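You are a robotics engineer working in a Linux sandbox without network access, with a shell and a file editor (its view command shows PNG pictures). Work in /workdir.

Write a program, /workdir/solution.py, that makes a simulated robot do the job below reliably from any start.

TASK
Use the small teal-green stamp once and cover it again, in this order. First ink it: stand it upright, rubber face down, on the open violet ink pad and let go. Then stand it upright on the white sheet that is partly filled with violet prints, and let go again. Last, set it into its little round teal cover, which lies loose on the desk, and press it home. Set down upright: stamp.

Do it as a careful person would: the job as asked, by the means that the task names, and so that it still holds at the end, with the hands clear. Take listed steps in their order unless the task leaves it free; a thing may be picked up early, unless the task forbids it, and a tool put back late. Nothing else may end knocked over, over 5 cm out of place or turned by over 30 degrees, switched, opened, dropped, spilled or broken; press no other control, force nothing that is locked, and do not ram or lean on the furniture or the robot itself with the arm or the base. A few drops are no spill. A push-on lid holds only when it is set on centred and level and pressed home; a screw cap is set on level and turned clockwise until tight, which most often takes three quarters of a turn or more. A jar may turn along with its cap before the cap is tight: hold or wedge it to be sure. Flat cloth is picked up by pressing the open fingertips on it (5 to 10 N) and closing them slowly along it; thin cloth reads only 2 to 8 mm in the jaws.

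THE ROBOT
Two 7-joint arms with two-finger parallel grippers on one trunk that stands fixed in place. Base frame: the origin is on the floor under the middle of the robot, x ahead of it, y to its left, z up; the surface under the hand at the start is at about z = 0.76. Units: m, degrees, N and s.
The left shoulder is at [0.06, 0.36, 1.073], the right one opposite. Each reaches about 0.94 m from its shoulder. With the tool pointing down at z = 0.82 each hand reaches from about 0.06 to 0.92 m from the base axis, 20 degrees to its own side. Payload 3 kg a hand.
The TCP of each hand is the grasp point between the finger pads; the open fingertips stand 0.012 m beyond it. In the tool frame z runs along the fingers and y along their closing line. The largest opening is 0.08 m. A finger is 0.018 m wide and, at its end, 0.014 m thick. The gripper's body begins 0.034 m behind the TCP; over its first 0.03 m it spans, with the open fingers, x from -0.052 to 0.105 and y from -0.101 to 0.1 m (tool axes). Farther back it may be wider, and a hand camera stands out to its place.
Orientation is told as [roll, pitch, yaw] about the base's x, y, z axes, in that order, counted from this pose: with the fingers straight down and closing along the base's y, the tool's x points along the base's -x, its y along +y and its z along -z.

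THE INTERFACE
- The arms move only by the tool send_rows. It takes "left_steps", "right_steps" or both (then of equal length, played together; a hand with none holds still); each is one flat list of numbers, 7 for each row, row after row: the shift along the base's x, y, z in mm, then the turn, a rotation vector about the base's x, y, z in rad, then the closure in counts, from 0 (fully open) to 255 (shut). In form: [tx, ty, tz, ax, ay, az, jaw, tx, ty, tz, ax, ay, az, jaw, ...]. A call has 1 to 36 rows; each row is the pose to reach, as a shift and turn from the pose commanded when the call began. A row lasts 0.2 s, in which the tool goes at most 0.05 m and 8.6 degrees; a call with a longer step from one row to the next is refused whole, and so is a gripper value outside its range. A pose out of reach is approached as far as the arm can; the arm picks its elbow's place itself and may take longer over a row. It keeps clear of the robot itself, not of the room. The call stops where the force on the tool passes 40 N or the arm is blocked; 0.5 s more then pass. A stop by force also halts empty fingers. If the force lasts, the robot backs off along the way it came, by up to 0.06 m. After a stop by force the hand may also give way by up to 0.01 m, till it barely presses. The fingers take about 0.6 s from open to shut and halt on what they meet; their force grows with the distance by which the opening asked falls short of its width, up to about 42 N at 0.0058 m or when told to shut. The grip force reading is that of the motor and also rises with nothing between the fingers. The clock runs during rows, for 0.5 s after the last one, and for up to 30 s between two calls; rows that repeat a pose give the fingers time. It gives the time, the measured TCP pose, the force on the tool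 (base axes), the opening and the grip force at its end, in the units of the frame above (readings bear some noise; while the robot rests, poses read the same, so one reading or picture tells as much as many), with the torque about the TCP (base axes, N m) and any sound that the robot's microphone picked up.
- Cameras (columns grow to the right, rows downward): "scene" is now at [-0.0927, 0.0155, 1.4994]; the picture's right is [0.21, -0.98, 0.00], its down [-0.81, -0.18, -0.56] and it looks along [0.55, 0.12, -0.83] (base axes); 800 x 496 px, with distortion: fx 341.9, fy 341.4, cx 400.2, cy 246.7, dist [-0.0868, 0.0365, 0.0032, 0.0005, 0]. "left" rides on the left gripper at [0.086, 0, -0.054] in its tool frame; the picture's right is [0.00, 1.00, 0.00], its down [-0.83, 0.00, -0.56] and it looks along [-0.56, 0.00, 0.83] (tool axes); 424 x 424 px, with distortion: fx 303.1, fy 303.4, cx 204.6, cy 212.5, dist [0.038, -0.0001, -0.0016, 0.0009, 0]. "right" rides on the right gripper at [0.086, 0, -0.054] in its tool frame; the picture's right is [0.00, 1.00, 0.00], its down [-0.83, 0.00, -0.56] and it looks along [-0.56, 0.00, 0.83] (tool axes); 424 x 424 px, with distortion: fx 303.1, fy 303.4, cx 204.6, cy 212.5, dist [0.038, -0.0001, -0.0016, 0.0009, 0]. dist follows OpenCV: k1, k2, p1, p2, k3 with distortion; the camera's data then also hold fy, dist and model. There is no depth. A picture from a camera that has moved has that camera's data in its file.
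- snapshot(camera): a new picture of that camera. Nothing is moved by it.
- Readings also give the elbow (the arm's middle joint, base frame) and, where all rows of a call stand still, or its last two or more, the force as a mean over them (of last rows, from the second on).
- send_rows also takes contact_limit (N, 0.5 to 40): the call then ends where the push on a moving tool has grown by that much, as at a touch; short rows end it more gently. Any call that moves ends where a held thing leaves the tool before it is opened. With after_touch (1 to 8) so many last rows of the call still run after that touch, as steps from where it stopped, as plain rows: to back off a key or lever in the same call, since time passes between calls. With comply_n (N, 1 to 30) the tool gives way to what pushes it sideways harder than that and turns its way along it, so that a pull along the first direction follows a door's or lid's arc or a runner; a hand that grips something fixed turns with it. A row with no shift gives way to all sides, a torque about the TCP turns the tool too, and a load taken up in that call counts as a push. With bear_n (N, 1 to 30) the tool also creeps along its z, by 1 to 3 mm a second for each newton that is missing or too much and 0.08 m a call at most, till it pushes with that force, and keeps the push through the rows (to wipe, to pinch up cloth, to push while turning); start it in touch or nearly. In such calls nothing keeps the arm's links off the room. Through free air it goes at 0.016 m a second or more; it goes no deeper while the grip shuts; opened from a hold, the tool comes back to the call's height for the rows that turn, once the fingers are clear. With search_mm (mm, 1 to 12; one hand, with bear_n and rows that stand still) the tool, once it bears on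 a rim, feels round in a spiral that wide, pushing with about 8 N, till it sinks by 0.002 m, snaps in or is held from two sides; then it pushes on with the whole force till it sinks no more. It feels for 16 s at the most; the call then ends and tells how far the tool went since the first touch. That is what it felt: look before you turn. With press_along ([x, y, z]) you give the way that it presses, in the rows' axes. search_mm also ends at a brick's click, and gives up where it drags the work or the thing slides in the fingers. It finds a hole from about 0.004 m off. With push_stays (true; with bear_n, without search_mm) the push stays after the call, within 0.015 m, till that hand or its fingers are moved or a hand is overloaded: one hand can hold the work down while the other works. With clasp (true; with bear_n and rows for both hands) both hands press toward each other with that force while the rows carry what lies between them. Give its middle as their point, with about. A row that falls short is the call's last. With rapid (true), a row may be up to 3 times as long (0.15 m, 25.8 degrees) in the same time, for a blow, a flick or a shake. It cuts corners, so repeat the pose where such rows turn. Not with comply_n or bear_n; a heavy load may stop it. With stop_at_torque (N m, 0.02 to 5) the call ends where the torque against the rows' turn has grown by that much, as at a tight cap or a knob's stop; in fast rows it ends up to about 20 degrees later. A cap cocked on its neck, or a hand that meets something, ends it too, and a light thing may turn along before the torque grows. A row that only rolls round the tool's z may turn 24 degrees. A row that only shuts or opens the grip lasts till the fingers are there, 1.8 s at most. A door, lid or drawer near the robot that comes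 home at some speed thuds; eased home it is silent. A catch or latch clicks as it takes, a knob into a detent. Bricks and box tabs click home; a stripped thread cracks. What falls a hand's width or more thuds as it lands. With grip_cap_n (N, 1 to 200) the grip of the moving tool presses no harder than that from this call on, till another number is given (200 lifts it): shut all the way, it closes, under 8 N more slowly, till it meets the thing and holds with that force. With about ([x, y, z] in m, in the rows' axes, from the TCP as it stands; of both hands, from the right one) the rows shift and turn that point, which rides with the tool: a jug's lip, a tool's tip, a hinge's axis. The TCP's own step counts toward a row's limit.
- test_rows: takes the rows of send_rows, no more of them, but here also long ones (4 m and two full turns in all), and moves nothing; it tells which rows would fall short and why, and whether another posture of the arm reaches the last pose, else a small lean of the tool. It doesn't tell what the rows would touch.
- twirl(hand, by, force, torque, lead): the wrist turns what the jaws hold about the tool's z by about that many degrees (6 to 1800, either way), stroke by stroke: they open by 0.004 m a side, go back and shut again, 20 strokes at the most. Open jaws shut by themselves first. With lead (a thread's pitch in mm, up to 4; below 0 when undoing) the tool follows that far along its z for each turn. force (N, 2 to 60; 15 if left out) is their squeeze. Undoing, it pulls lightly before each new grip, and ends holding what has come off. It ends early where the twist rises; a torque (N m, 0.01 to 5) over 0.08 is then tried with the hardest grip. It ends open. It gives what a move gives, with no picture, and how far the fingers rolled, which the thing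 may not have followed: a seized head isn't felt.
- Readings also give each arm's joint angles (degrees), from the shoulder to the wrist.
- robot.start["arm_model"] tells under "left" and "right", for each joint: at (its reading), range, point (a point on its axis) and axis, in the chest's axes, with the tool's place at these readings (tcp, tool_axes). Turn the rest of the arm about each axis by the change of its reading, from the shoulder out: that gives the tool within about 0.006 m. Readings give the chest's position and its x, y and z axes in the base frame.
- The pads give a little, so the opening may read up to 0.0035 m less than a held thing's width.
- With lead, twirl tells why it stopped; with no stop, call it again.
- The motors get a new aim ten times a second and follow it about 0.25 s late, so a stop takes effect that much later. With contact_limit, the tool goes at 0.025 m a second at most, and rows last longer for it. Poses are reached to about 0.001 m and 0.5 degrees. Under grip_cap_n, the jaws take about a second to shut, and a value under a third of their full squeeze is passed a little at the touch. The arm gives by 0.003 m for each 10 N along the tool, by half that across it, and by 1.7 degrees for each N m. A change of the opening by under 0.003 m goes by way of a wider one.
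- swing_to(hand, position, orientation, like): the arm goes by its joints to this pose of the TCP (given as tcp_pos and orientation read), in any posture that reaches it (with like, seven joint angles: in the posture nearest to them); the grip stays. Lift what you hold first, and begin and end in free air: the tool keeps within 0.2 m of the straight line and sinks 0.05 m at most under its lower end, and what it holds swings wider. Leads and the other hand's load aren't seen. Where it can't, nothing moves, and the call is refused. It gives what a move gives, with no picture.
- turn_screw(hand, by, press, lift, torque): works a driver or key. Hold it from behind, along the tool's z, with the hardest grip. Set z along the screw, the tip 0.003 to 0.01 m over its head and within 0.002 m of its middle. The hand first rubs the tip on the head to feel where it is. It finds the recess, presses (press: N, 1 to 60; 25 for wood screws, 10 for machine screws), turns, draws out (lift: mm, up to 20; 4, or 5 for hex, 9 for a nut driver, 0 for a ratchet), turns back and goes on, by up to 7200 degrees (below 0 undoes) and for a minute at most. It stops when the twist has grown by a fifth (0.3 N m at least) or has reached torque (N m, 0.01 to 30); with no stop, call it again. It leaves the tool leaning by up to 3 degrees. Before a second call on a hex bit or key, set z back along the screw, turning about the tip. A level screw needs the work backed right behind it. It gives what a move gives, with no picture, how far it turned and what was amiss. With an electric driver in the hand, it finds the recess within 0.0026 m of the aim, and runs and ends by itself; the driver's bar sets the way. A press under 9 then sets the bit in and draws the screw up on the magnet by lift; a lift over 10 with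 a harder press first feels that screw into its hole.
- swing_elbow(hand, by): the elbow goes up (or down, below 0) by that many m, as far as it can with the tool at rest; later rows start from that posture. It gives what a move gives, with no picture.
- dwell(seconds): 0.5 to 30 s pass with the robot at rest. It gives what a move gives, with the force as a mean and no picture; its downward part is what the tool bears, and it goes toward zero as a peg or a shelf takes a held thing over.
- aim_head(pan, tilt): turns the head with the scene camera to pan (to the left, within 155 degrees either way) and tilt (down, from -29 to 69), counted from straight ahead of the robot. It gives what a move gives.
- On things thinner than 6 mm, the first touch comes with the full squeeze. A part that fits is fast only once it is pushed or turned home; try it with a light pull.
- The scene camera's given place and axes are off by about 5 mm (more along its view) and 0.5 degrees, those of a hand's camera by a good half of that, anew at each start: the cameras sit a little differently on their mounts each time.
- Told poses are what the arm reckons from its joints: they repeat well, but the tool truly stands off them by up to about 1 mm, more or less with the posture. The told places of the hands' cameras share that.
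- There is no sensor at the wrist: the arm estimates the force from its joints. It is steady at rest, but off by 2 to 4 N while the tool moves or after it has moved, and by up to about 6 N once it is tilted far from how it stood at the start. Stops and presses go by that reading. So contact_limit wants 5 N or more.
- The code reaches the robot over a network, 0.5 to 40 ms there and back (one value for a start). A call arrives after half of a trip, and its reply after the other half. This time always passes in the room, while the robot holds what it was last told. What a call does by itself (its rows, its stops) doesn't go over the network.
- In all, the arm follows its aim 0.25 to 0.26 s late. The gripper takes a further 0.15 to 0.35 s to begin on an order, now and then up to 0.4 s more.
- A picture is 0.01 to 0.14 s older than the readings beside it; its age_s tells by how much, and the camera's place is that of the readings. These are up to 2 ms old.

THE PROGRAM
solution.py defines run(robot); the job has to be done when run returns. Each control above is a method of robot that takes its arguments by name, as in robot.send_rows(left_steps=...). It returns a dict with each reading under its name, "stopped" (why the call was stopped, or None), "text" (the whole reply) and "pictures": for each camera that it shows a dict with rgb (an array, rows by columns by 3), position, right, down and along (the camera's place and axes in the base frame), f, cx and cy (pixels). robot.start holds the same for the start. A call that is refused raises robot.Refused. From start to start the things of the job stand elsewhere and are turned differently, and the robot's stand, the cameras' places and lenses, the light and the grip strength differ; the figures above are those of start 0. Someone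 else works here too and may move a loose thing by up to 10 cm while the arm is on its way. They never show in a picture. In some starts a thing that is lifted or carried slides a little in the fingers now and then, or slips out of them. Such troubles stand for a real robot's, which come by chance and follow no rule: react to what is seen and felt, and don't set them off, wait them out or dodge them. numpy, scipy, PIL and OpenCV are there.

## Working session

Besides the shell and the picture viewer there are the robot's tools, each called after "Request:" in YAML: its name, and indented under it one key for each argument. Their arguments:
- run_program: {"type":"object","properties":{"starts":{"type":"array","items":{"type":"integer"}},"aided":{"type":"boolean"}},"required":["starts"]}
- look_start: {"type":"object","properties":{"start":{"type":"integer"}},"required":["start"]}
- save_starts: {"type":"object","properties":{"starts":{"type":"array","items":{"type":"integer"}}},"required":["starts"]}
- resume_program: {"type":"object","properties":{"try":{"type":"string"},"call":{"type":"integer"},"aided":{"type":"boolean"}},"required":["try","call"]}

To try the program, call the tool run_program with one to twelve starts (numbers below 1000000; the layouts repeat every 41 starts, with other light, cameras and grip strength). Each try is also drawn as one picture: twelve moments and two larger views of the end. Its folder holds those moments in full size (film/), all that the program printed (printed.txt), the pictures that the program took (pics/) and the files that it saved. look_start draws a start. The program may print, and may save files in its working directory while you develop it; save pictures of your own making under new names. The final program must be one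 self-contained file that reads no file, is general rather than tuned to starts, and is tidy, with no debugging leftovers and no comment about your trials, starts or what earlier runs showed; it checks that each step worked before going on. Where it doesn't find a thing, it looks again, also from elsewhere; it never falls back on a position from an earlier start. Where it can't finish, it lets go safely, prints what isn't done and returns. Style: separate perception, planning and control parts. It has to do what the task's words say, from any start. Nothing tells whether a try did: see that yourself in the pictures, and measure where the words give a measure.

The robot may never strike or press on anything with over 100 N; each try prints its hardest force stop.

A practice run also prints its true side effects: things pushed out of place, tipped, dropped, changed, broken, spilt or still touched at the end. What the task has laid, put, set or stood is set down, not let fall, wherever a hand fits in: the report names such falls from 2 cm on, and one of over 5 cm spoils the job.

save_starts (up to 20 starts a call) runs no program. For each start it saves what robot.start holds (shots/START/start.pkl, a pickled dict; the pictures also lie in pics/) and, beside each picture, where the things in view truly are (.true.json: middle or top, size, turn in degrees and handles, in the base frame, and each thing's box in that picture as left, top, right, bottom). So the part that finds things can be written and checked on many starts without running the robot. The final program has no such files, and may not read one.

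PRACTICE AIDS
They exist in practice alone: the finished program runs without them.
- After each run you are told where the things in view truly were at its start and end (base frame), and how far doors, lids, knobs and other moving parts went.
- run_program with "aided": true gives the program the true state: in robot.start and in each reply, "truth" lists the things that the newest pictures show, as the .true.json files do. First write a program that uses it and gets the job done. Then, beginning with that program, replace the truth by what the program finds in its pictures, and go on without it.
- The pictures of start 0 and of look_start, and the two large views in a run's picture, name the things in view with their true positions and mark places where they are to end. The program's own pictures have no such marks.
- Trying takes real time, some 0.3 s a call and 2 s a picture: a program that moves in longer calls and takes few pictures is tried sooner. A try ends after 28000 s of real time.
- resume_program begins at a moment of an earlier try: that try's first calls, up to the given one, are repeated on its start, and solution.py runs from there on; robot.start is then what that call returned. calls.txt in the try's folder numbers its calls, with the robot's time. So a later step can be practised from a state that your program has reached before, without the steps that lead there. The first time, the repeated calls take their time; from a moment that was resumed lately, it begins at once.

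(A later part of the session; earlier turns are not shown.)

```bash
cd /workdir && cat src/60_plan.py
```

```text
# ----------------------------------------------------------------------------
# Planning: clear paths
# A path is an array of poses, joined by straight lines.
# ----------------------------------------------------------------------------
LOW_THINGS = 0.013          # anything flat may lie anywhere on the desk, up to this height
WALL_DOUBT = 0.012
AMPLE_MARGIN = 0.04
UNREACHED = -9.0
CRUISE_HEIGHT = 0.10
HOVER = 0.055
GRASP_HEIGHT = 0.030
CARRY_HEIGHTS = (0.023, 0.062)       # enough to clear the low things even if the stamp slides to the fingertips
YAWS = np.arange(-270.0, 271.0, 15.0)
GRASP_PITCHES = (0.0, 18.0, -18.0, -25.0, 32.0, 44.0)
RIGHTING_GRASPS = ((180.0, -22.0, 58.0), (0.0, 41.0, -36.0))      # facing, and the pitches that the desk allows
RELAYING_PITCHES = (0.0, 18.0, -18.0, 32.0, 41.0)
TURNING_LIFTS = (0.02, 0.047)
EASY_REACH = 0.55


class Obstacles:
    """The desk with its walls, and a map of the heights of the tall things on it."""

    def __init__(self, desk, patch=None, heights=None):
        self.desk = desk
        self.patch = patch or Patch.covering(desk.corners(SURVEY_WIDTH), 0.004)
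        self.heights = np.zeros((self.patch.rows, self.patch.cols)) if heights is None else heights
        if self.heights.any():
            cells, nearest = ndimage.distance_transform_edt(self.heights == 0, return_indices=True)
            self.distance, self.top = cells * self.patch.cell, DESK_Z + self.heights[tuple(nearest)]
        else:
            self.distance, self.top = np.ones_like(self.heights), self.heights

    def changed(self, place, radius, height):
        """The same with another height inside a circle."""
        inside = apart(self.patch.places(), place) < radius
        return Obstacles(self.desk, self.patch, np.where(inside, height, self.heights))

    def to_tall_things(self, points):
        row, col = (np.clip(np.round(i).astype(int), 0, n - 1)
                    for i, n in zip(self.patch.index(points), self.heights.shape))
        return np.hypot(self.distance[row, col], np.maximum(points[..., 2] - self.top[row, col], 0))

    def hazard(self, paths):
        """How much of each path runs where a dropped stamp may leave the desk or end up hard to get at."""
        points = np.linspace(paths[:, :-1, :3], paths[:, 1:, :3], 12) * [1, 1, 0]
        rooms = np.array([(self.desk.local(points)[0] - self.desk.near) / 0.12, self.desk.room(points) / 0.12,
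                          self.to_tall_things(points) / 0.08])
        return ((np.maximum(1 - rooms, 0) ** 2).sum(0).mean(0) * apart(paths[:, :-1], paths[:, 1:])).sum(1)

    def margin(self, centres, radii, tips):
        """Free room around sets of balls. The first few, the tips, may come down to the desk."""
        walls = self.desk.room(centres) - radii - WALL_DOUBT
        things = 2.5 * (self.to_tall_things(centres) - radii)
        floor = 3.0 * (centres[..., 2] - radii - DESK_Z - LOW_THINGS)[:, tips:]
        return np.minimum(np.minimum(walls, things).min(1), floor.min(1))


def leg_lengths(paths):
    """How long each straight piece takes, in full-speed rows."""
    legs = np.diff(paths, axis=-2)
    return np.maximum(np.linalg.norm(legs[..., :3], axis=-1) / 0.04, np.linalg.norm(legs[..., 3:], axis=-1) / 8.0)


def as_paths(*poses):
    return np.stack(np.broadcast_arrays(*poses), -2)


def placed(poses, position):
    return np.concatenate([np.broadcast_to(position, poses[..., :3].shape), poses[..., 3:]], -1)


def raised(poses, z):
    return shifted(poses, np.maximum(z - poses[..., 2:3], 0) * UP)


def risk(margin):
    return np.where(margin > 0, 60 * (1 - np.minimum(margin / AMPLE_MARGIN, 1)) ** 2, np.inf)


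@dataclass(frozen=True)
class Hold:
    """How to take the stamp."""
    approach: np.ndarray        # path that ends over the grasp
    grasp: np.ndarray
    opening: float
    joints: np.ndarray          # the arm's posture at the grasp
    cost: float


@dataclass(frozen=True)
class Carry:
    """How to take the stamp and move it."""
    hold: Hold
    transfer: np.ndarray        # path of the lifted stamp
    goal: np.ndarray            # where its foot is to be
    cost: float


def cheapest(carries):
    return min(filter(None, carries), key=lambda carry: carry.cost, default=None)


class Planner:
    """Chooses paths for one arm, as it stands, by following them with a model of the arm."""

    def __init__(self, arm, joints, pose, opening, obstacles):
        self.arm, self.joints, self.pose, self.obstacles = arm, joints, pose, obstacles
        self.fingers = finger_balls(opening)

    def margins(self, q, frames, tips, obstacles):
        room = obstacles.margin(*self.arm.balls(frames, tips), len(tips))
        return np.minimum(room, AMPLE_MARGIN * (self.arm.slack(q) - 1) / 12)

    def trace(self, q, paths, tips, obstacles):
        """The postures at the ends of paths, and the margins on the way and at the ends.

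        A path that begins in a tight spot is judged by how much tighter it gets.
        """
        q = np.broadcast_to(q, (len(paths), 7)).copy()
        last = self.margins(q, self.arm.forward(q), tips, obstacles)
        credit, least = np.maximum(0.004 - last, 0), np.full(len(q), AMPLE_MARGIN)
        live = np.ones(len(q), bool)
        for begin, end, length in zip(paths[:, :-1].swapaxes(0, 1), paths[:, 1:].swapaxes(0, 1), leg_lengths(paths).T):
            count = np.ceil(1.4 * length)
            for step in range(1, int(count.max(initial=0)) + 1):
                on = np.flatnonzero(live & (step <= count))
                if len(on):
                    poses = begin[on] + (step / count[on])[:, None] * (end - begin)[on]
                    q[on], frames, miss = self.arm.follow(q[on], poses, 6 if step == 1 else 2)
                    live[on] = miss < 0.002
                    last[on] = self.margins(q[on], frames, tips, obstacles)
                    least[on] = np.minimum(least[on], last[on] + credit[on])
        return q, np.where(live, least, UNREACHED), np.where(live, last, UNREACHED)

    def is_clear(self, *poses):
        return self.trace(self.joints, as_paths(self.pose, *poses)[None], self.fingers, self.obstacles)[1][0] > 0

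    def ways(self, goals):
        """Paths to the goals: straight over the top, then with the turn made early, late or at roomy places."""
        desk = self.obstacles.desk
        start = np.broadcast_to(self.pose, goals.shape)
        first, last = raised(start, DESK_Z + CRUISE_HEIGHT), raised(goals, DESK_Z + CRUISE_HEIGHT)
        ahead, left = desk.local(self.pose[:3])
        aside = min(left, desk.wall - 0.3)
        beside, inner, behind, outer = (desk.place(a, b, max(first[0, 2], DESK_Z + height)) for a, b, height in (
            (ahead, aside, 0.2), (desk.near + 0.1, aside, 0.2),
            (desk.near - 0.12, left, 0.34), (desk.near - 0.09, aside, 0.34)))
        middles = [(first, last), (placed(goals, first[:, :3]), last), (first, placed(start, last[:, :3])),
                   (placed(start, beside), placed(goals, beside)), (placed(start, inner), placed(goals, inner)),
                   (placed(goals, inner), last), (placed(start, inner), last),
                   (placed(start, behind), placed(start, outer))]
        return np.array([as_paths(start, first, *middle, last, goals) for middle in middles])

    def reach(self, goals):
        """For each goal the best path, the posture at its end and its cost."""
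        ways = self.ways(goals)
        length = leg_lengths(ways).sum(-1)
        q, cost = np.zeros(length.shape + (7,)), np.full(length.shape, np.inf)
        q[0], least, last = self.trace(self.joints, ways[0], self.fingers, self.obstacles)
        cost[0] = length[0] + risk(least)
        hopeful = length + np.where(last == UNREACHED, 0, risk(last)) < cost[0] - 2
        hopeful[0] = False
        hopeful &= self.arm.may_reach(goals)
        q[hopeful], least, _ = self.trace(self.joints, ways[hopeful], self.fingers, self.obstacles)
        cost[hopeful] = length[hopeful] + risk(least)
        best = np.argmin(cost, 0), np.arange(len(goals))
        return ways[best], q[best], cost[best]

    def route(self, goals, dislike=0.0):
        """The path to the best of some goals, or None."""
        paths, _, cost = self.reach(goals)
        cost = cost + dislike
        return paths[np.argmin(cost)] if np.isfinite(cost).any() else None

    def route_to_view(self, point, distance, lean=10.0, turn=0.0):
        """A path to a pose whose camera sees the point from that distance, or None.

        It looks about lean degrees off the vertical, and turn degrees off the way from the shoulder.
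        """
        yaw = bearing(point - self.arm.shoulder) + turn
        leans, offs = (a.ravel() for a in np.meshgrid(lean + np.arange(0, 37, 12), np.arange(-105, 106, 15)))
        turns = make_poses(np.zeros(3), yaw + offs, CAMERA_LEAN - leans)
        along = np.array([-np.sin(np.radians(CAMERA_LEAN)), 0, np.cos(np.radians(CAMERA_LEAN))])
        goals = shifted(turns, point - tool_axes(turns) @ (CAMERA_IN_TOOL + distance * along))
        return self.route(goals, 0.6 * (leans - lean) + 0.3 * np.abs(offs))

    def route_to_rest(self, outward):
        """A path to a high pose in front of the shoulder, as nearly that far to the arm's own side as it can be."""
        offs = np.arange(0.0, 0.36, 0.07)
        places = self.arm.shoulder + [0.36, 0, 0.03] + np.outer(self.arm.side * (outward - offs), [0, 1, 0])
        return self.route(make_poses(places, 0.0), 150 * offs)

    def stances(self, grasps, opening, around):
        """Approach paths, postures and costs of some poses that hold the stamp."""
        hovers = shifted(grasps, HOVER * UP)
        paths, q, cost = self.reach(hovers)
        on = np.isfinite(cost)
        q[on], least, _ = self.trace(q[on], as_paths(hovers, grasps)[on], finger_balls(opening), around)
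        cost[on] += risk(least)
        return paths, q, cost

    def transfers(self, q, grasps, ends, around):
        """For each pair of grasp and end pose the best way between them, and its cost.

        The stamp stays low and over open desk where it can, so that little comes of a slip.
        """
        sideways = np.cross(UP, unit(ends[0, :3] - grasps[0, :3] + 1e-6))
        detours = np.array([(share, turned, aside) for share in (0.3, 0.7) for turned in (share, 0.0, 1.0)
                            for aside in (0.0, -0.05, 0.05, -0.1, 0.1, -0.16, 0.16)])
        pair = np.repeat(np.arange(len(grasps)), len(detours))
        share, turned, aside = np.tile(detours, (len(grasps), 1)).T[..., None]
        first, change = grasps[pair], (ends - grasps)[pair]
        middles = placed(first + turned * change, (first + share * change)[:, :3] + aside * sideways)
        tips = np.vstack([finger_balls(0.02), stamp_balls(Piece(STAMP, grasps[0, :3] - GRASP_HEIGHT * UP, UP), grasps[0])])
        for height in CARRY_HEIGHTS:
            lifted = raised(as_paths(grasps[pair], middles, ends[pair]), DESK_Z + height + GRASP_HEIGHT)
            paths = np.concatenate([grasps[pair, None], lifted, ends[pair, None]], 1)
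            _, least, _ = self.trace(q[pair], paths, tips, around)
            cost = leg_lengths(paths).sum(1) + risk(least) + 250 * around.hazard(lifted)
            if np.isfinite(cost).any():
                break
        best = np.argmin(cost.reshape(len(grasps), -1), 1) + len(detours) * np.arange(len(grasps))
        return lifted[best], cost[best] + 1000 * (height - CARRY_HEIGHTS[0])

    def carrying(self, foot, goal, pitch, around):
        """The best way to bring the stamp from foot to goal with the hand at a given pitch, or None."""
        grasps, ends = (make_poses(place + GRASP_HEIGHT * UP, YAWS, pitch) for place in (foot, goal))
        approaches, q, pick_cost = self.stances(grasps, GRASP_OPENING, around)
        if np.isinf(pick_cost).all():
            return None
        ways, _, place_cost = self.stances(ends, GRASP_OPENING, around)
        if np.isinf(place_cost).all():
            return None
        place_cost = place_cost - leg_lengths(ways).sum(1)
        guess = pick_cost[:, None] + place_cost + np.abs(YAWS[:, None] - YAWS) / 8.0
        picks, places = np.unravel_index(np.argsort(guess, None)[:min(12, np.isfinite(guess).sum())], guess.shape)
        transfers, costs = self.transfers(q[picks], grasps[picks], ends[places], around)
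        return cheapest(Carry(Hold(approaches[i], grasps[i], GRASP_OPENING, q[i], pick_cost[i]), transfer, goal,
                              pick_cost[i] + cost + place_cost[j] + abs(pitch))
                        for i, j, transfer, cost in zip(picks, places, transfers, costs) if cost < np.inf)

    def carry(self, foot, goal, around):
        """The best way to bring the stamp from foot to goal, or None. Around leaves the stamp out."""
        best = None
        for pitch in GRASP_PITCHES:
            if best and best.cost - sum(leg_lengths(p).sum() for p in (best.hold.approach, best.transfer)) < abs(pitch):
                break
            best = cheapest([best, self.carrying(foot, goal, pitch, around)])
        return best

    def holds(self, stamp, facing, pitches, around):
        """The ways to take the fallen stamp with the hand's yaw that far from its axis."""
        grasps, opening = fallen_grasps(stamp, facing, pitches)
        return [Hold(approach, grasp, opening, q, cost)
                for grasp, approach, q, cost in zip(grasps, *self.stances(grasps, opening, around)) if cost < np.inf]

    def turning(self, stamp, hold, tip, swings, spot, around):
        """The best way to tip the fallen stamp up, swing it round and put it down on a spot, or None."""
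        grasp = hold.grasp
        forward = heading(grasp[3]) @ heading(bearing(stamp.axis))
        turns = make_poses(np.zeros(3), grasp[3] + swings, grasp[4] - forward * tip)
        ends = np.array([resting_pose(pose, in_tool(stamp, grasp), spot) for pose in turns])
        tips = np.vstack([finger_balls(hold.opening), stamp_balls(stamp, grasp)])
        topple = spot + 0.06 * heading(bearing(stamp.axis) + swings)
        for lift in TURNING_LIFTS:
            paths = as_paths(grasp, shifted(grasp, lift * UP), shifted(ends, lift * UP), ends)
            _, least, _ = self.trace(hold.joints, paths, tips, around)
            cost = leg_lengths(paths).sum(1) + risk(least) + 40 * ~around.desk.holds(topple, 0.02) + 2000 * lift
            if np.isfinite(cost).any():
                return Carry(hold, paths[np.argmin(cost), 1:3], spot, hold.cost + cost.min())
        return None

    def righting(self, stamp, around):
        """The best way to turn the fallen stamp up so far that it settles on its face, or None."""
        ways, swings = [], np.arange(-180.0, 181.0, 15.0)
        for facing, pitch, utmost in RIGHTING_GRASPS:
            tip = min(stamp.tilt, abs(utmost - pitch))
            if stamp.tilt - tip < SELF_RIGHTING:
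                ways += [self.turning(stamp, hold, tip, swings, righting_spot(stamp), around)
                         for hold in self.holds(stamp, facing, [pitch], around)]
        return cheapest(ways)

    def relaying(self, stamp, clearings, around):
        """A way to lay the fallen stamp flat with its top toward the shoulder, where it can be righted; or None."""
        tip = stamp.tilt - LYING_TILT
        holds = [hold for facing in range(0, 360, 30 if abs(tip) < 25 else 180)
                 for hold in self.holds(stamp, facing, RELAYING_PITCHES, around)]
        holds.sort(key=lambda hold: hold.cost + abs(hold.grasp[4]) + 1000 * hold.opening)
        room = np.minimum(around.desk.room(clearings) / 2, around.to_tall_things(clearings))
        drawbacks = (apart(clearings, stamp.middle) + 3 * np.abs(apart(clearings, self.arm.shoulder) - EASY_REACH)
                     - 5 * np.minimum(room, 0.12))
        for spot in (righting_spot(stamp), *clearings[np.argsort(drawbacks)[:18:3]]):
            inward = bearing(self.arm.shoulder - spot)
            laid = lying(stamp, spot, inward)
            if holds and self.righting(laid, around):
                swings = inward - bearing(stamp.axis) + np.array([-360.0, 0.0, 360.0])
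                place = np.append(laid.foot[:2], spot[2])
                best = cheapest(self.turning(stamp, hold, tip, swings, place, around) for hold in holds[:8])
                if best:
                    return best
        return None

    def onward(self, goal):
        """The path that takes the lifted stamp to over a goal, or None."""
        turns = shifted(self.pose, goal + GRASP_HEIGHT * UP - self.pose[:3])
        for turn in (0.0, 30.0, 60.0, 100.0, 150.0):
            ends = turns + make_poses(np.zeros(3), np.unique([-turn, turn]))
            paths, cost = self.transfers(np.tile(self.joints, (len(ends), 1)), np.tile(self.pose, (len(ends), 1)),
                                         ends, self.obstacles)
            if np.isfinite(cost).any():
                return paths[np.argmin(cost)]
        return None


def stamp_balls(stamp, grasp):
    held = in_tool(stamp, grasp)
    return with_radius(held.foot + np.outer([0.008, 0.022], held.axis), 0.013)


def in_tool(piece, pose):
    return piece.moved(tool_axes(pose).T, -pose[:3] @ tool_axes(pose))


def in_base(piece, pose):
    return piece.moved(tool_axes(pose), pose[:3])


def fallen_grasps(stamp, facing, pitches):
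    """Poses that grip the fallen stamp across its neck, or else about its middle, and the opening that they need."""
    point, clearance = (stamp.middle, 0.006) if facing % 180 else (stamp.foot + GRASP_HEIGHT * stamp.axis, 0.008)
    yaws = (bearing(stamp.axis) + facing) % 360 - np.array([[360.0], [0.0]])
    poses = make_poses(point, yaws, np.array(pitches)).reshape(-1, 6)
    tools = tool_axes(poses)
    poses = shifted(poses, tools[..., 2] / tools[:, 2:, 2] * clearance * np.sin(np.radians(stamp.tilt)))
    x, y, z = np.moveaxis((stamp.surface.reshape(-1, 3) - poses[:, None, :3]) @ tools, -1, 0)
    return poses, 2 * np.abs(y[(np.abs(x) < 0.012) & (z < 0.014)]).max() + 0.011


def righting_spot(stamp):
    """A flat place for the fallen stamp to stand: where it lies, or downhill from what it is propped on."""
    if abs(stamp.tilt - LYING_TILT) < 1:
        return np.append(stamp.middle[:2], stamp.level)
    downhill = heading(bearing(stamp.axis)) * (-1 if 45 < stamp.tilt < LYING_TILT else 1)
    return np.append(stamp.middle[:2], stamp.level) + 0.04 * downhill


def resting_pose(pose, held, place):
    """The pose, turned like a given one, that has the held stamp all but down, with its foot over a place."""
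    stamp = in_base(held, pose)
    return shifted(pose, place + 0.002 * UP - np.append(stamp.foot[:2], stamp.level))


def upright_pose(pose, held, foot):
    """The pose nearest to a given one that has the held stamp upright with its foot at a point."""
    axis = tool_axes(pose) @ held.axis
    about = np.cross(axis, UP)
    tool = Rotation.from_rotvec(unit(about + 1e-12) * np.arccos(np.clip(axis[2], -1, 1))).as_matrix() @ tool_axes(pose)
    yaw, pitch, roll = Rotation.from_matrix(tool @ TOOL_DOWN).as_euler("ZYX", degrees=True)
    return make_poses(foot - tool @ held.foot, yaw + 360 * round((pose[3] - yaw) / 360), pitch, roll)


def peeking_pose(pose):
    """A pose close by from which the camera sees, past the held stamp, what lies under this one."""
    return shifted(pose, (0.006 + 0.0007 * max(pose[4], 0)) * heading(pose[3]))
```

```bash
cd /workdir && cat src/70_hand.py src/80_job.py
```

```text
# ----------------------------------------------------------------------------
# Control: the robot's calls
# ----------------------------------------------------------------------------
ROWS_A_CALL = 20
SETTLING_ROWS = 3
LIGHT_GRIP = 5.0            # for carrying: squeezed hard, a tapered thing that slips shoots off like a pip
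FIRM_GRIP = 25.0            # for pressing
TOUCH_FORCE = 6.0
CREEP = 0.025               # the pace at which a row is a millimetre long


class Body:
    """The robot with its latest readings."""

    def __init__(self, robot):
        self.robot, self.readings = robot, robot.start
        self.sounds = ""

    def act(self, control, **arguments):
        try:
            self.readings = getattr(self.robot, control)(**arguments)
        except self.robot.Refused as refusal:
            raise Trouble(f"the robot refused a move ({refusal})") from refusal
        self.sounds += "".join(line for line in self.readings["text"].splitlines() if line.startswith("heard"))
        return self.readings

    def picture(self, camera):
        return View.of(self.robot.snapshot(camera=camera)["pictures"][camera])


class Hand:
    """One arm with its gripper and camera."""

    def __init__(self, body, name):
        start = body.robot.start
        self.body, self.name = body, name
        self.arm = Arm(start["arm_model"][name], start["chest position"], start["chest axes"])
        self.aim = np.zeros(6)
        self.aim = self.pose
        self.jaws = FULL_OPENING
        told, tool = View.of(start["pictures"][name]), tool_axes(self.pose)
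        self.camera_place, self.camera_axes = (told.position - self.pose[:3]) @ tool, tool.T @ told.axes
        self.correction = None

    def reading(self, what):
        return self.body.readings[f"{self.name}_{what}"]

    @property
    def pose(self):
        """The measured pose, with as many whole turns of yaw as the aim has."""
        roll, pitch, yaw = self.reading("orientation")
        return make_poses(self.reading("tcp_pos"), yaw + 360 * round((self.aim[3] - yaw) / 360), pitch, roll)

    @property
    def holding(self):
        return self.jaws == 0 and self.reading("opening") > 0.010

    @property
    def twisted(self):
        """Whether the elbow has wandered far to one side, as it does over many moves."""
        return abs(self.reading("joint angles")[2]) > 45

    def planner(self, obstacles):
        return Planner(self.arm, np.radians(self.reading("joint angles")), self.aim, self.reading("opening"), obstacles)

    def dress(self, view):
        """A picture of this hand's camera, placed by the measured pose and with the fingers blanked."""
        tcp, tool = self.pose[:3], tool_axes(self.pose)
        view = replace(view, position=tcp + tool @ self.camera_place, axes=tool @ self.camera_axes)
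        if self.correction is not None:
            view = view.corrected(self.correction)
        slack = 0.004 if self.correction is None else 0.0
        return view.without([tcp + corners @ tool.T for corners in finger_solids(self.reading("opening"), slack)])

    def look(self):
        return self.dress(self.body.picture(self.name))

    def play(self, poses, **options):
        """Sends poses as rows. Tells why they were cut short, or None."""
        origin, counts = self.aim, float(np.clip(255 * (1 - self.jaws / FULL_OPENING), 0, 255))
        for first in range(0, len(poses), ROWS_A_CALL):
            part = np.array(poses[first:first + ROWS_A_CALL])
            turns = Rotation.from_matrix(tool_axes(part) @ tool_axes(self.aim).T).as_rotvec()
            rows = np.column_stack([1000 * (part[:, :3] - self.aim[:3]), turns, np.full(len(part), counts)])
            stopped = self.body.act("send_rows", **{f"{self.name}_steps": rows.ravel().tolist()}, **options)["stopped"]
            self.aim = self.pose if stopped else part[-1]
            if stopped:
                if "blocked" in stopped:
                    self.retrace(np.array([origin, *poses[:first + ROWS_A_CALL]]))
                return stopped
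        return None

    def retrace(self, poses):
        """Goes back by a few of the poses among which the arm was stopped."""
        reached = np.argmin(leg_lengths(as_paths(poses, self.aim)))
        self.play(poses[:reached][:-4:-1])

    def move(self, path, pace=1.0, settle=SETTLING_ROWS, **options):
        """Follows a path, halting briefly at its corners. Tells why it was cut short, or None."""
        poses, last = [], self.aim
        for goal in np.reshape(path, (-1, 6)):
            count = int(np.ceil(leg_lengths(np.array([last, goal]))[0] / pace - 1e-3))
            if count:
                poses += [*np.linspace(last, goal, count + 1)[1:], goal]
            last = goal
        return self.play(poses + [last] * settle, **options)

    def travel(self, path, pace=1.0, **options):
        """Follows a path through free air, and makes sure of having got there."""
        if path is None:
            raise Trouble(f"the {self.name} arm has no clear way")
        stopped = self.move(path, pace, **options)
        if stopped:
            raise Trouble(f"the {self.name} arm was {stopped}")
        miss, self.aim = np.linalg.norm((self.pose - self.aim)[:3]), self.pose
        if miss > 0.004:
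            raise Trouble(f"the {self.name} arm fell short")

    def feel_to(self, pose):
        """Goes slowly to a pose close to things. Tells whether it got there without a touch."""
        stopped = self.move(pose, 0.08, contact_limit=10.0)
        self.aim = self.pose
        return not stopped

    def open(self, width):
        self.jaws = width
        self.play([self.aim] * 5)

    def grip(self, force):
        """Shuts the jaws with that force and tells the width of what they hold."""
        rows = 4 if self.holding else 10
        self.jaws = 0.0
        self.play([self.aim] * rows, grip_cap_n=force)
        return self.reading("opening")

    def touch_down(self, depth, force=TOUCH_FORCE):
        """Creeps down until it feels that force; False if there was nothing within that depth."""
        return bool(self.move(shifted(self.aim, -depth * UP), CREEP, settle=0, contact_limit=force))

    def dab(self, depth, gap=0.0):
        """Closes a gap, pushes down in one stroke and eases off. Tells whether it met something firm.

        Paper creeps away under a lingering light touch, so none is made.
        """
        near = shifted(self.aim, -max(gap - 0.001, 0) * UP)
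        if self.play([near, near, shifted(self.aim, -(gap + depth) * UP)]):
            return self.holding
        give = self.pose[2] - self.aim[2]
        self.play([shifted(self.aim, (give + 0.001) * UP)])
        return give > 0.002

    def raise_elbow(self):
        self.body.act("swing_elbow", hand=self.name, by=0.2)
        self.aim = self.pose


# ----------------------------------------------------------------------------
# The job
# ----------------------------------------------------------------------------
PATIENCE = 12               # for each step, in weights of trouble
CARRY_PACE = 0.4
LINE_UP_GAP = 0.005
DAB_DEPTH = 0.006           # the arm gives by this much, and so presses with about 10 N
HOME_DEPTHS = (0.007, 0.013)
RIM_SHIFTS = np.array([(0, 0), (2, 0), (-2, 0), (0, 2), (0, -2)]) / 1000
CALIBRATION_LOOKS = ((0.26, 10.0, -45.0), (0.15, 34.0, -45.0), (0.15, 34.0, 45.0), (0.26, 22.0, 45.0))
CLOSE_LOOKS = ((0.22, 22.0, 0.0), (0.26, 32.0, 60.0), (0.26, 32.0, -60.0))


class Job:
    def __init__(self, robot):
        self.body = Body(robot)
        self.hand, self.other = Hand(self.body, "left"), Hand(self.body, "right")
        self.stamp, self.pad, self.sheet, self.cover = Stamp(), Pad(), Sheet(), Cover()
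        self.map = None             # the obstacles, without the teal stamp
        self.clearings = None       # places where there is room to lay it down
        self.grasped = None         # the stamp in the tool's frame, as it was gripped
        self.held = None            # the same as it sits now
        self.cover_misses = 0

    @property
    def desk(self):
        return self.map.desk

    @property
    def capped(self):
        return "snap" in self.body.sounds

    @property
    def carried(self):
        return in_base(self.held, self.hand.pose)

    def planner(self, hand=None):
        """A planner for an empty hand, which keeps clear of the stamp too."""
        obstacles = self.map
        if self.stamp.piece:
            top = self.stamp.piece.surface[..., 2].max()
            obstacles = obstacles.changed(self.stamp.piece.middle, 0.014, top - DESK_Z)
        return (hand or self.hand).planner(obstacles)

    # Looking around ---------------------------------------------------------
    def first_sight_of_desk(self):
        pictures = self.body.robot.start["pictures"]
        views = [View.of(pictures["scene"])] + [h.dress(View.of(pictures[h.name])) for h in (self.hand, self.other)]
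        for pan in (0.0, 35.0, -35.0, None):
            desk = find_desk(views)
            if desk:
                return desk
            if pan is not None:
                self.body.act("aim_head", pan=pan, tilt=50.0)
                views.append(self.body.picture("scene"))
        raise Trouble("the desk is not in sight")

    def looks(self, stations):
        """Views from those stations (point, distance, lean, turn) that the empty hand can get to."""
        for station in stations:
            if self.hand.twisted and self.desk.room(self.hand.pose[:3]) > 0.25:
                self.hand.raise_elbow()
            path = self.planner().route_to_view(*station)
            if path is not None:
                self.hand.travel(path)
                yield self.hand.look()

    def row_of_stations(self, ahead, distance, lean=10.0, turn=0.0):
        desk = self.desk
        return [(desk.place(desk.near + ahead, desk.wall - aside), distance, lean, turn)
                for aside in np.arange(0.18, 0.63, 0.11)]

    def search(self, thing, near=None):
        """Looks for a thing near a point or where it was last seen, then all over the desk from several sides."""
        near = thing.place if near is None else near
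        stations = [] if near is None else [(near, *look) for look in CLOSE_LOOKS]
        stations += self.row_of_stations(0.14, 0.3, 25.0, -50.0) + self.row_of_stations(0.38, 0.3, 25.0, 50.0)[::-1]
        stations += self.row_of_stations(0.25, 0.42, 20.0, 30.0)
        views = []
        for view in self.looks(stations):
            views.append(view)
            if thing.find(views[-5:], self.desk):
                return
        raise DeadEnd(f"{thing.name} is nowhere to be seen")

    def seek_stamp(self, near=None):
        lost = LostStamp(self.cover)
        self.search(lost, near)
        self.stamp.piece = lost.piece

    def calibrate(self, earlier=()):
        """Finds out how the camera sits on the hand, from views of the prints."""
        views = [*earlier, *self.looks((self.sheet.prints, *look) for look in CALIBRATION_LOOKS)]
        self.hand.correction = calibrate(views, self.sheet.prints)

    def work_with(self, hand, idle):
        """Parks the idle arm and brings the working one in front of the body."""
        idle.travel(self.planner(idle).route_to_rest(0.14))
        self.hand, self.other = hand, idle
        hand.travel(self.planner().route_to_rest(-0.14))
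        hand.raise_elbow()

    def survey(self):
        self.map = Obstacles(self.first_sight_of_desk())
        self.work_with(self.hand, self.other)
        views = list(self.looks(self.row_of_stations(0.25, 0.42)))
        if not views:
            raise Trouble("the arm has no way to look over the desk")
        self.map = Obstacles(find_desk(views) or self.desk)
        if not self.sheet.find(views, self.desk):
            self.search(self.sheet)
        self.calibrate(views[-2:])
        if self.hand.correction is not None:
            views = [view.corrected(self.hand.correction) for view in views]
        self.map = Obstacles(self.desk, self.map.patch, tall_things(views, self.desk, self.map.patch))
        self.clearings = find_clearings(views, self.desk, self.map.patch)
        for view in views:
            for piece, _ in find_pieces(view, self.desk):
                self.map = self.map.changed(piece.middle, 0.024, 0.0)
        for thing in (self.pad, self.cover):
            if not thing.find(views, self.desk):
                self.search(thing)
        if not self.stamp.find(views, self.desk):
            self.seek_stamp()

    # Picking up -------------------------------------------------------------
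    def plan_carry(self, plan):
        """What plan makes of the working hand's planner, after a change of hands if only the other is up to it."""
        carry = plan(self.planner())
        if carry is None and plan(self.planner(self.other)):
            self.work_with(self.other, self.hand)
            if self.hand.correction is None:
                self.calibrate()
            carry = plan(self.planner())
        if carry is None:
            raise DeadEnd("neither arm has a way to move the stamp")
        return carry

    def spot_stamp(self, expected):
        """Makes sure that the stamp is still under the open hand, and tells how far it is from where expected."""
        found = self.stamp.find([self.cover.hidden_in(self.hand.look())], self.desk) and self.stamp.piece
        if not found or apart(found.middle, expected.middle) > 0.012 or found.axis @ expected.axis < 0.95:
            raise Trouble("the stamp is not where it was")
        return found.middle - expected.middle

    def take(self, hold):
        hand, expected = self.hand, self.stamp.piece
        hand.jaws = hold.opening
        hand.travel(hold.approach)
        grasp = shifted(hold.grasp, self.spot_stamp(expected))
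        hand.travel(shifted(grasp, 0.04 * UP), 0.5)
        if hand.feel_to(grasp):
            hand.feel_to(shifted(hold.grasp, self.spot_stamp(expected)))
        elif not expected.fallen or hand.aim[2] > grasp[2] + 0.008:
            raise Trouble("the hand met something on its way down to the stamp")
        if not 0.012 < hand.grip(LIGHT_GRIP) < hold.opening - 0.003:
            hand.open(hold.opening)
            raise Trouble("the fingers missed the stamp")
        self.grasped = self.held = in_tool(self.stamp.piece, hand.pose)

    def pick_up(self, target):
        """Takes the standing stamp and brings it to over the target."""
        carry = self.plan_carry(lambda planner: planner.carry(self.stamp.place, target.place, self.map))
        self.take(carry.hold)
        self.hand.travel([*carry.transfer[:-1], peeking_pose(carry.transfer[-1])], CARRY_PACE)

    def stand_up(self):
        """Sets the fallen stamp back on its face, or else lays it so that the next attempt can."""
        carry = self.plan_carry(lambda planner: planner.righting(self.stamp.piece, self.map)
                                or planner.relaying(self.stamp.piece, self.clearings, self.map))
        self.take(carry.hold)
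        end = resting_pose(carry.transfer[-1], self.held, carry.goal)
        lift = (carry.transfer[0] - carry.hold.grasp)[:3]
        self.hand.travel([shifted(self.hand.aim, lift), shifted(end, lift)], CARRY_PACE)
        self.hand.feel_to(end)
        laid_flat = self.carried.tilt > 2 * SELF_RIGHTING
        self.let_go(carry.goal[2])
        if laid_flat or not self.stamp.find([self.hand.look()], self.desk):
            raise Trouble("the stamp does not stand yet")

    # Setting down -----------------------------------------------------------
    def look_holding(self):
        """Sees how the stamp sits in the fingers now. Gives the view with the stamp blanked."""
        view, pose = self.hand.look(), self.hand.pose
        stamp = find_held_stamp(view, in_base(self.grasped, pose), tool_axes(pose))
        if stamp is None:
            self.put_back()
            raise Trouble("the stamp was not seen in the fingers")
        self.held = in_tool(stamp, pose)
        return view.without([stamp.surface])

    def hover_over(self, place):
        path = self.hand.planner(self.map).onward(place)
        if path is not None:
            self.hand.grip(LIGHT_GRIP)
            self.hand.travel([*path[:-1], peeking_pose(path[-1])], CARRY_PACE)
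        return path is not None

    def look_round(self, target):
        """Looks for the target under the lifted stamp, and then from a ring of places round about."""
        ring = iter(target.place + 0.08 * heading(np.arange(0.0, 360.0, 60.0)))
        views = [self.look_holding()]
        while not target.find(views, self.desk):
            if not any(self.hover_over(place) for place in ring):
                return False
            views.append(self.look_holding())
        return True

    def close_in(self, target):
        """Gets the stamp over the target as it lies now."""
        for _ in range(4):
            if not self.look_round(target):
                break
            if apart(self.hand.aim, peeking_pose(placed(self.hand.aim, target.place))) < 0.02:
                return
            if not self.hover_over(target.place):
                break
        self.put_back()
        self.search(target)
        raise Trouble(f"{target.name} had to be sought with an empty hand")

    def line_up(self, target, offset, tolerance):
        """Holds the stamp upright with its foot that far from the target's place, making up for slides."""
        hand = self.hand
        for _ in range(3):
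            stamp, foot = self.carried, target.place + offset
            if apart(stamp.foot, foot) < tolerance and abs(stamp.foot[2] - foot[2]) < 0.002:
                return
            pose = upright_pose(hand.aim, self.held, foot)
            if stamp.tilt < 2 or not hand.planner(self.map).is_clear(pose):
                pose = shifted(hand.aim, foot - stamp.foot)
            if not hand.feel_to(pose):
                raise Trouble("the stamp was stopped before it was lined up")
            hand.grip(FIRM_GRIP)
            view = self.look_holding()
            if target is self.cover and target.is_exposed(view) and not target.find([view], self.desk):
                raise Trouble("the cover is no longer seen under the stamp")

    def height_over(self, target):
        return self.carried.foot[2] - target.place[2]

    def press_on(self, target):
        """Presses the rubber face on the pad or the sheet."""
        self.line_up(target, LINE_UP_GAP * UP, 0.004)
        if not self.hand.dab(DAB_DEPTH, self.height_over(target)) or self.height_over(target) > 0.005:
            raise Trouble(f"{target.name} was not felt where it should be")

    def seat_in_cover(self):
        """Lowers the stamp into the cover, a little to one side after a miss. False if it lands on the rim."""
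        hand, rim = self.hand, COVER_RIM - COVER_FLOOR
        aside = RIM_SHIFTS[self.cover_misses % len(RIM_SHIFTS)] @ heading(hand.aim[3] + np.array([0.0, 90.0]))
        self.line_up(self.cover, aside + (rim + LINE_UP_GAP) * UP, 0.001)
        if not hand.touch_down(rim + LINE_UP_GAP + 0.012) or not hand.holding:
            raise Trouble("the cover was not felt")
        if not self.capped:
            self.look_holding()
        return self.capped or self.height_over(self.cover) < 0.0023

    def press_into_cover(self):
        """Presses the stamp home, and harder if no snap is heard. A miss may turn it in the fingers: it is put back."""
        if self.seat_in_cover():
            for depth in HOME_DEPTHS:
                self.hand.dab(depth)
                if self.capped:
                    return
        self.cover_misses += 1
        self.put_back()
        raise Trouble("the cover did not snap on")

    def let_go(self, level):
        self.stamp.piece = Piece(COVERED_STAMP if self.capped else STAMP, np.append(self.carried.foot[:2], level), UP)
        self.hand.open(max(GRASP_OPENING, self.hand.reading("opening") + 0.014))
        self.held = None
        self.hand.travel(shifted(self.hand.aim, HOVER * UP), 0.4)

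    def put_back(self):
        """Stands the held stamp where it came from, or else right where it is."""
        origin = self.stamp.piece
        if self.hover_over(origin.foot):
            self.hand.feel_to(resting_pose(self.hand.aim, self.held, origin.foot))
        else:
            self.hand.touch_down(self.carried.level - DESK_Z + 0.01)
        self.let_go(origin.level)

    def confirm(self, target):
        seen = self.stamp.find([self.hand.look()], self.desk)
        if not (seen and (self.capped or target.bears(self.stamp.piece))):
            raise Trouble(f"the stamp is not seen standing on {target.name}")

    # The steps --------------------------------------------------------------
    def back_off(self):
        """Lifts the hand clear, and finds the stamp again if the hand does not hold it."""
        hand = self.hand
        if hand.holding and not self.stamp.piece.fallen:
            hand.travel(raised(hand.aim, DESK_Z + CARRY_HEIGHTS[0] + GRASP_HEIGHT), 0.3)
            return
        if self.held:
            if hand.holding:
                hand.touch_down(self.carried.level - DESK_Z + 0.003)
            self.let_go(DESK_Z)
        hand.travel(raised(hand.aim, DESK_Z + CRUISE_HEIGHT), 0.4)
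        self.seek_stamp(self.stamp.place)

    def set_on(self, target):
        if not self.hand.holding:
            self.pick_up(target)
        self.close_in(target)
        if target is self.cover:
            self.press_into_cover()
        else:
            self.press_on(target)
        self.let_go(DESK_Z if self.capped else target.place[2])

    def bring(self, target):
        """Stands the stamp on a target and lets go, trying again after what goes wrong."""
        spent = 0
        while spent < PATIENCE:
            try:
                if spent:
                    self.back_off()
                if self.stamp.piece.fallen:
                    self.stand_up()
                if not self.capped:
                    self.set_on(target)
                self.confirm(target)
                return
            except Trouble as trouble:
                print(f"On the way to {target.name}: {trouble}.")
                spent += trouble.weight
        raise Trouble("too many attempts failed")

    def empty_hand(self):
        if self.hand.holding:
            self.put_back()

    def withdraw(self):
        if self.map:
            self.hand.travel(raised(self.hand.aim, DESK_Z + CRUISE_HEIGHT), 0.4)
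            self.hand.travel(self.planner().route_to_rest(-0.14))


def run(robot):
    job = Job(robot)
    steps = [("ink the stamp", job.pad), ("stamp the sheet", job.sheet), ("cover the stamp", job.cover)]
    try:
        job.survey()
        while steps:
            job.bring(steps[0][1])
            print(f"Done: {steps.pop(0)[0]}.")
    except Exception as trouble:        # whatever it was, the stamp is put down and the hand is cleared
        print(f"Gave up: {trouble}. Not done: {', '.join(step for step, _ in steps)}.")
    for ending in (job.empty_hand, job.withdraw):
        try:
            ending()
        except Trouble as trouble:
            print(f"While getting the hand clear: {trouble}.")
```

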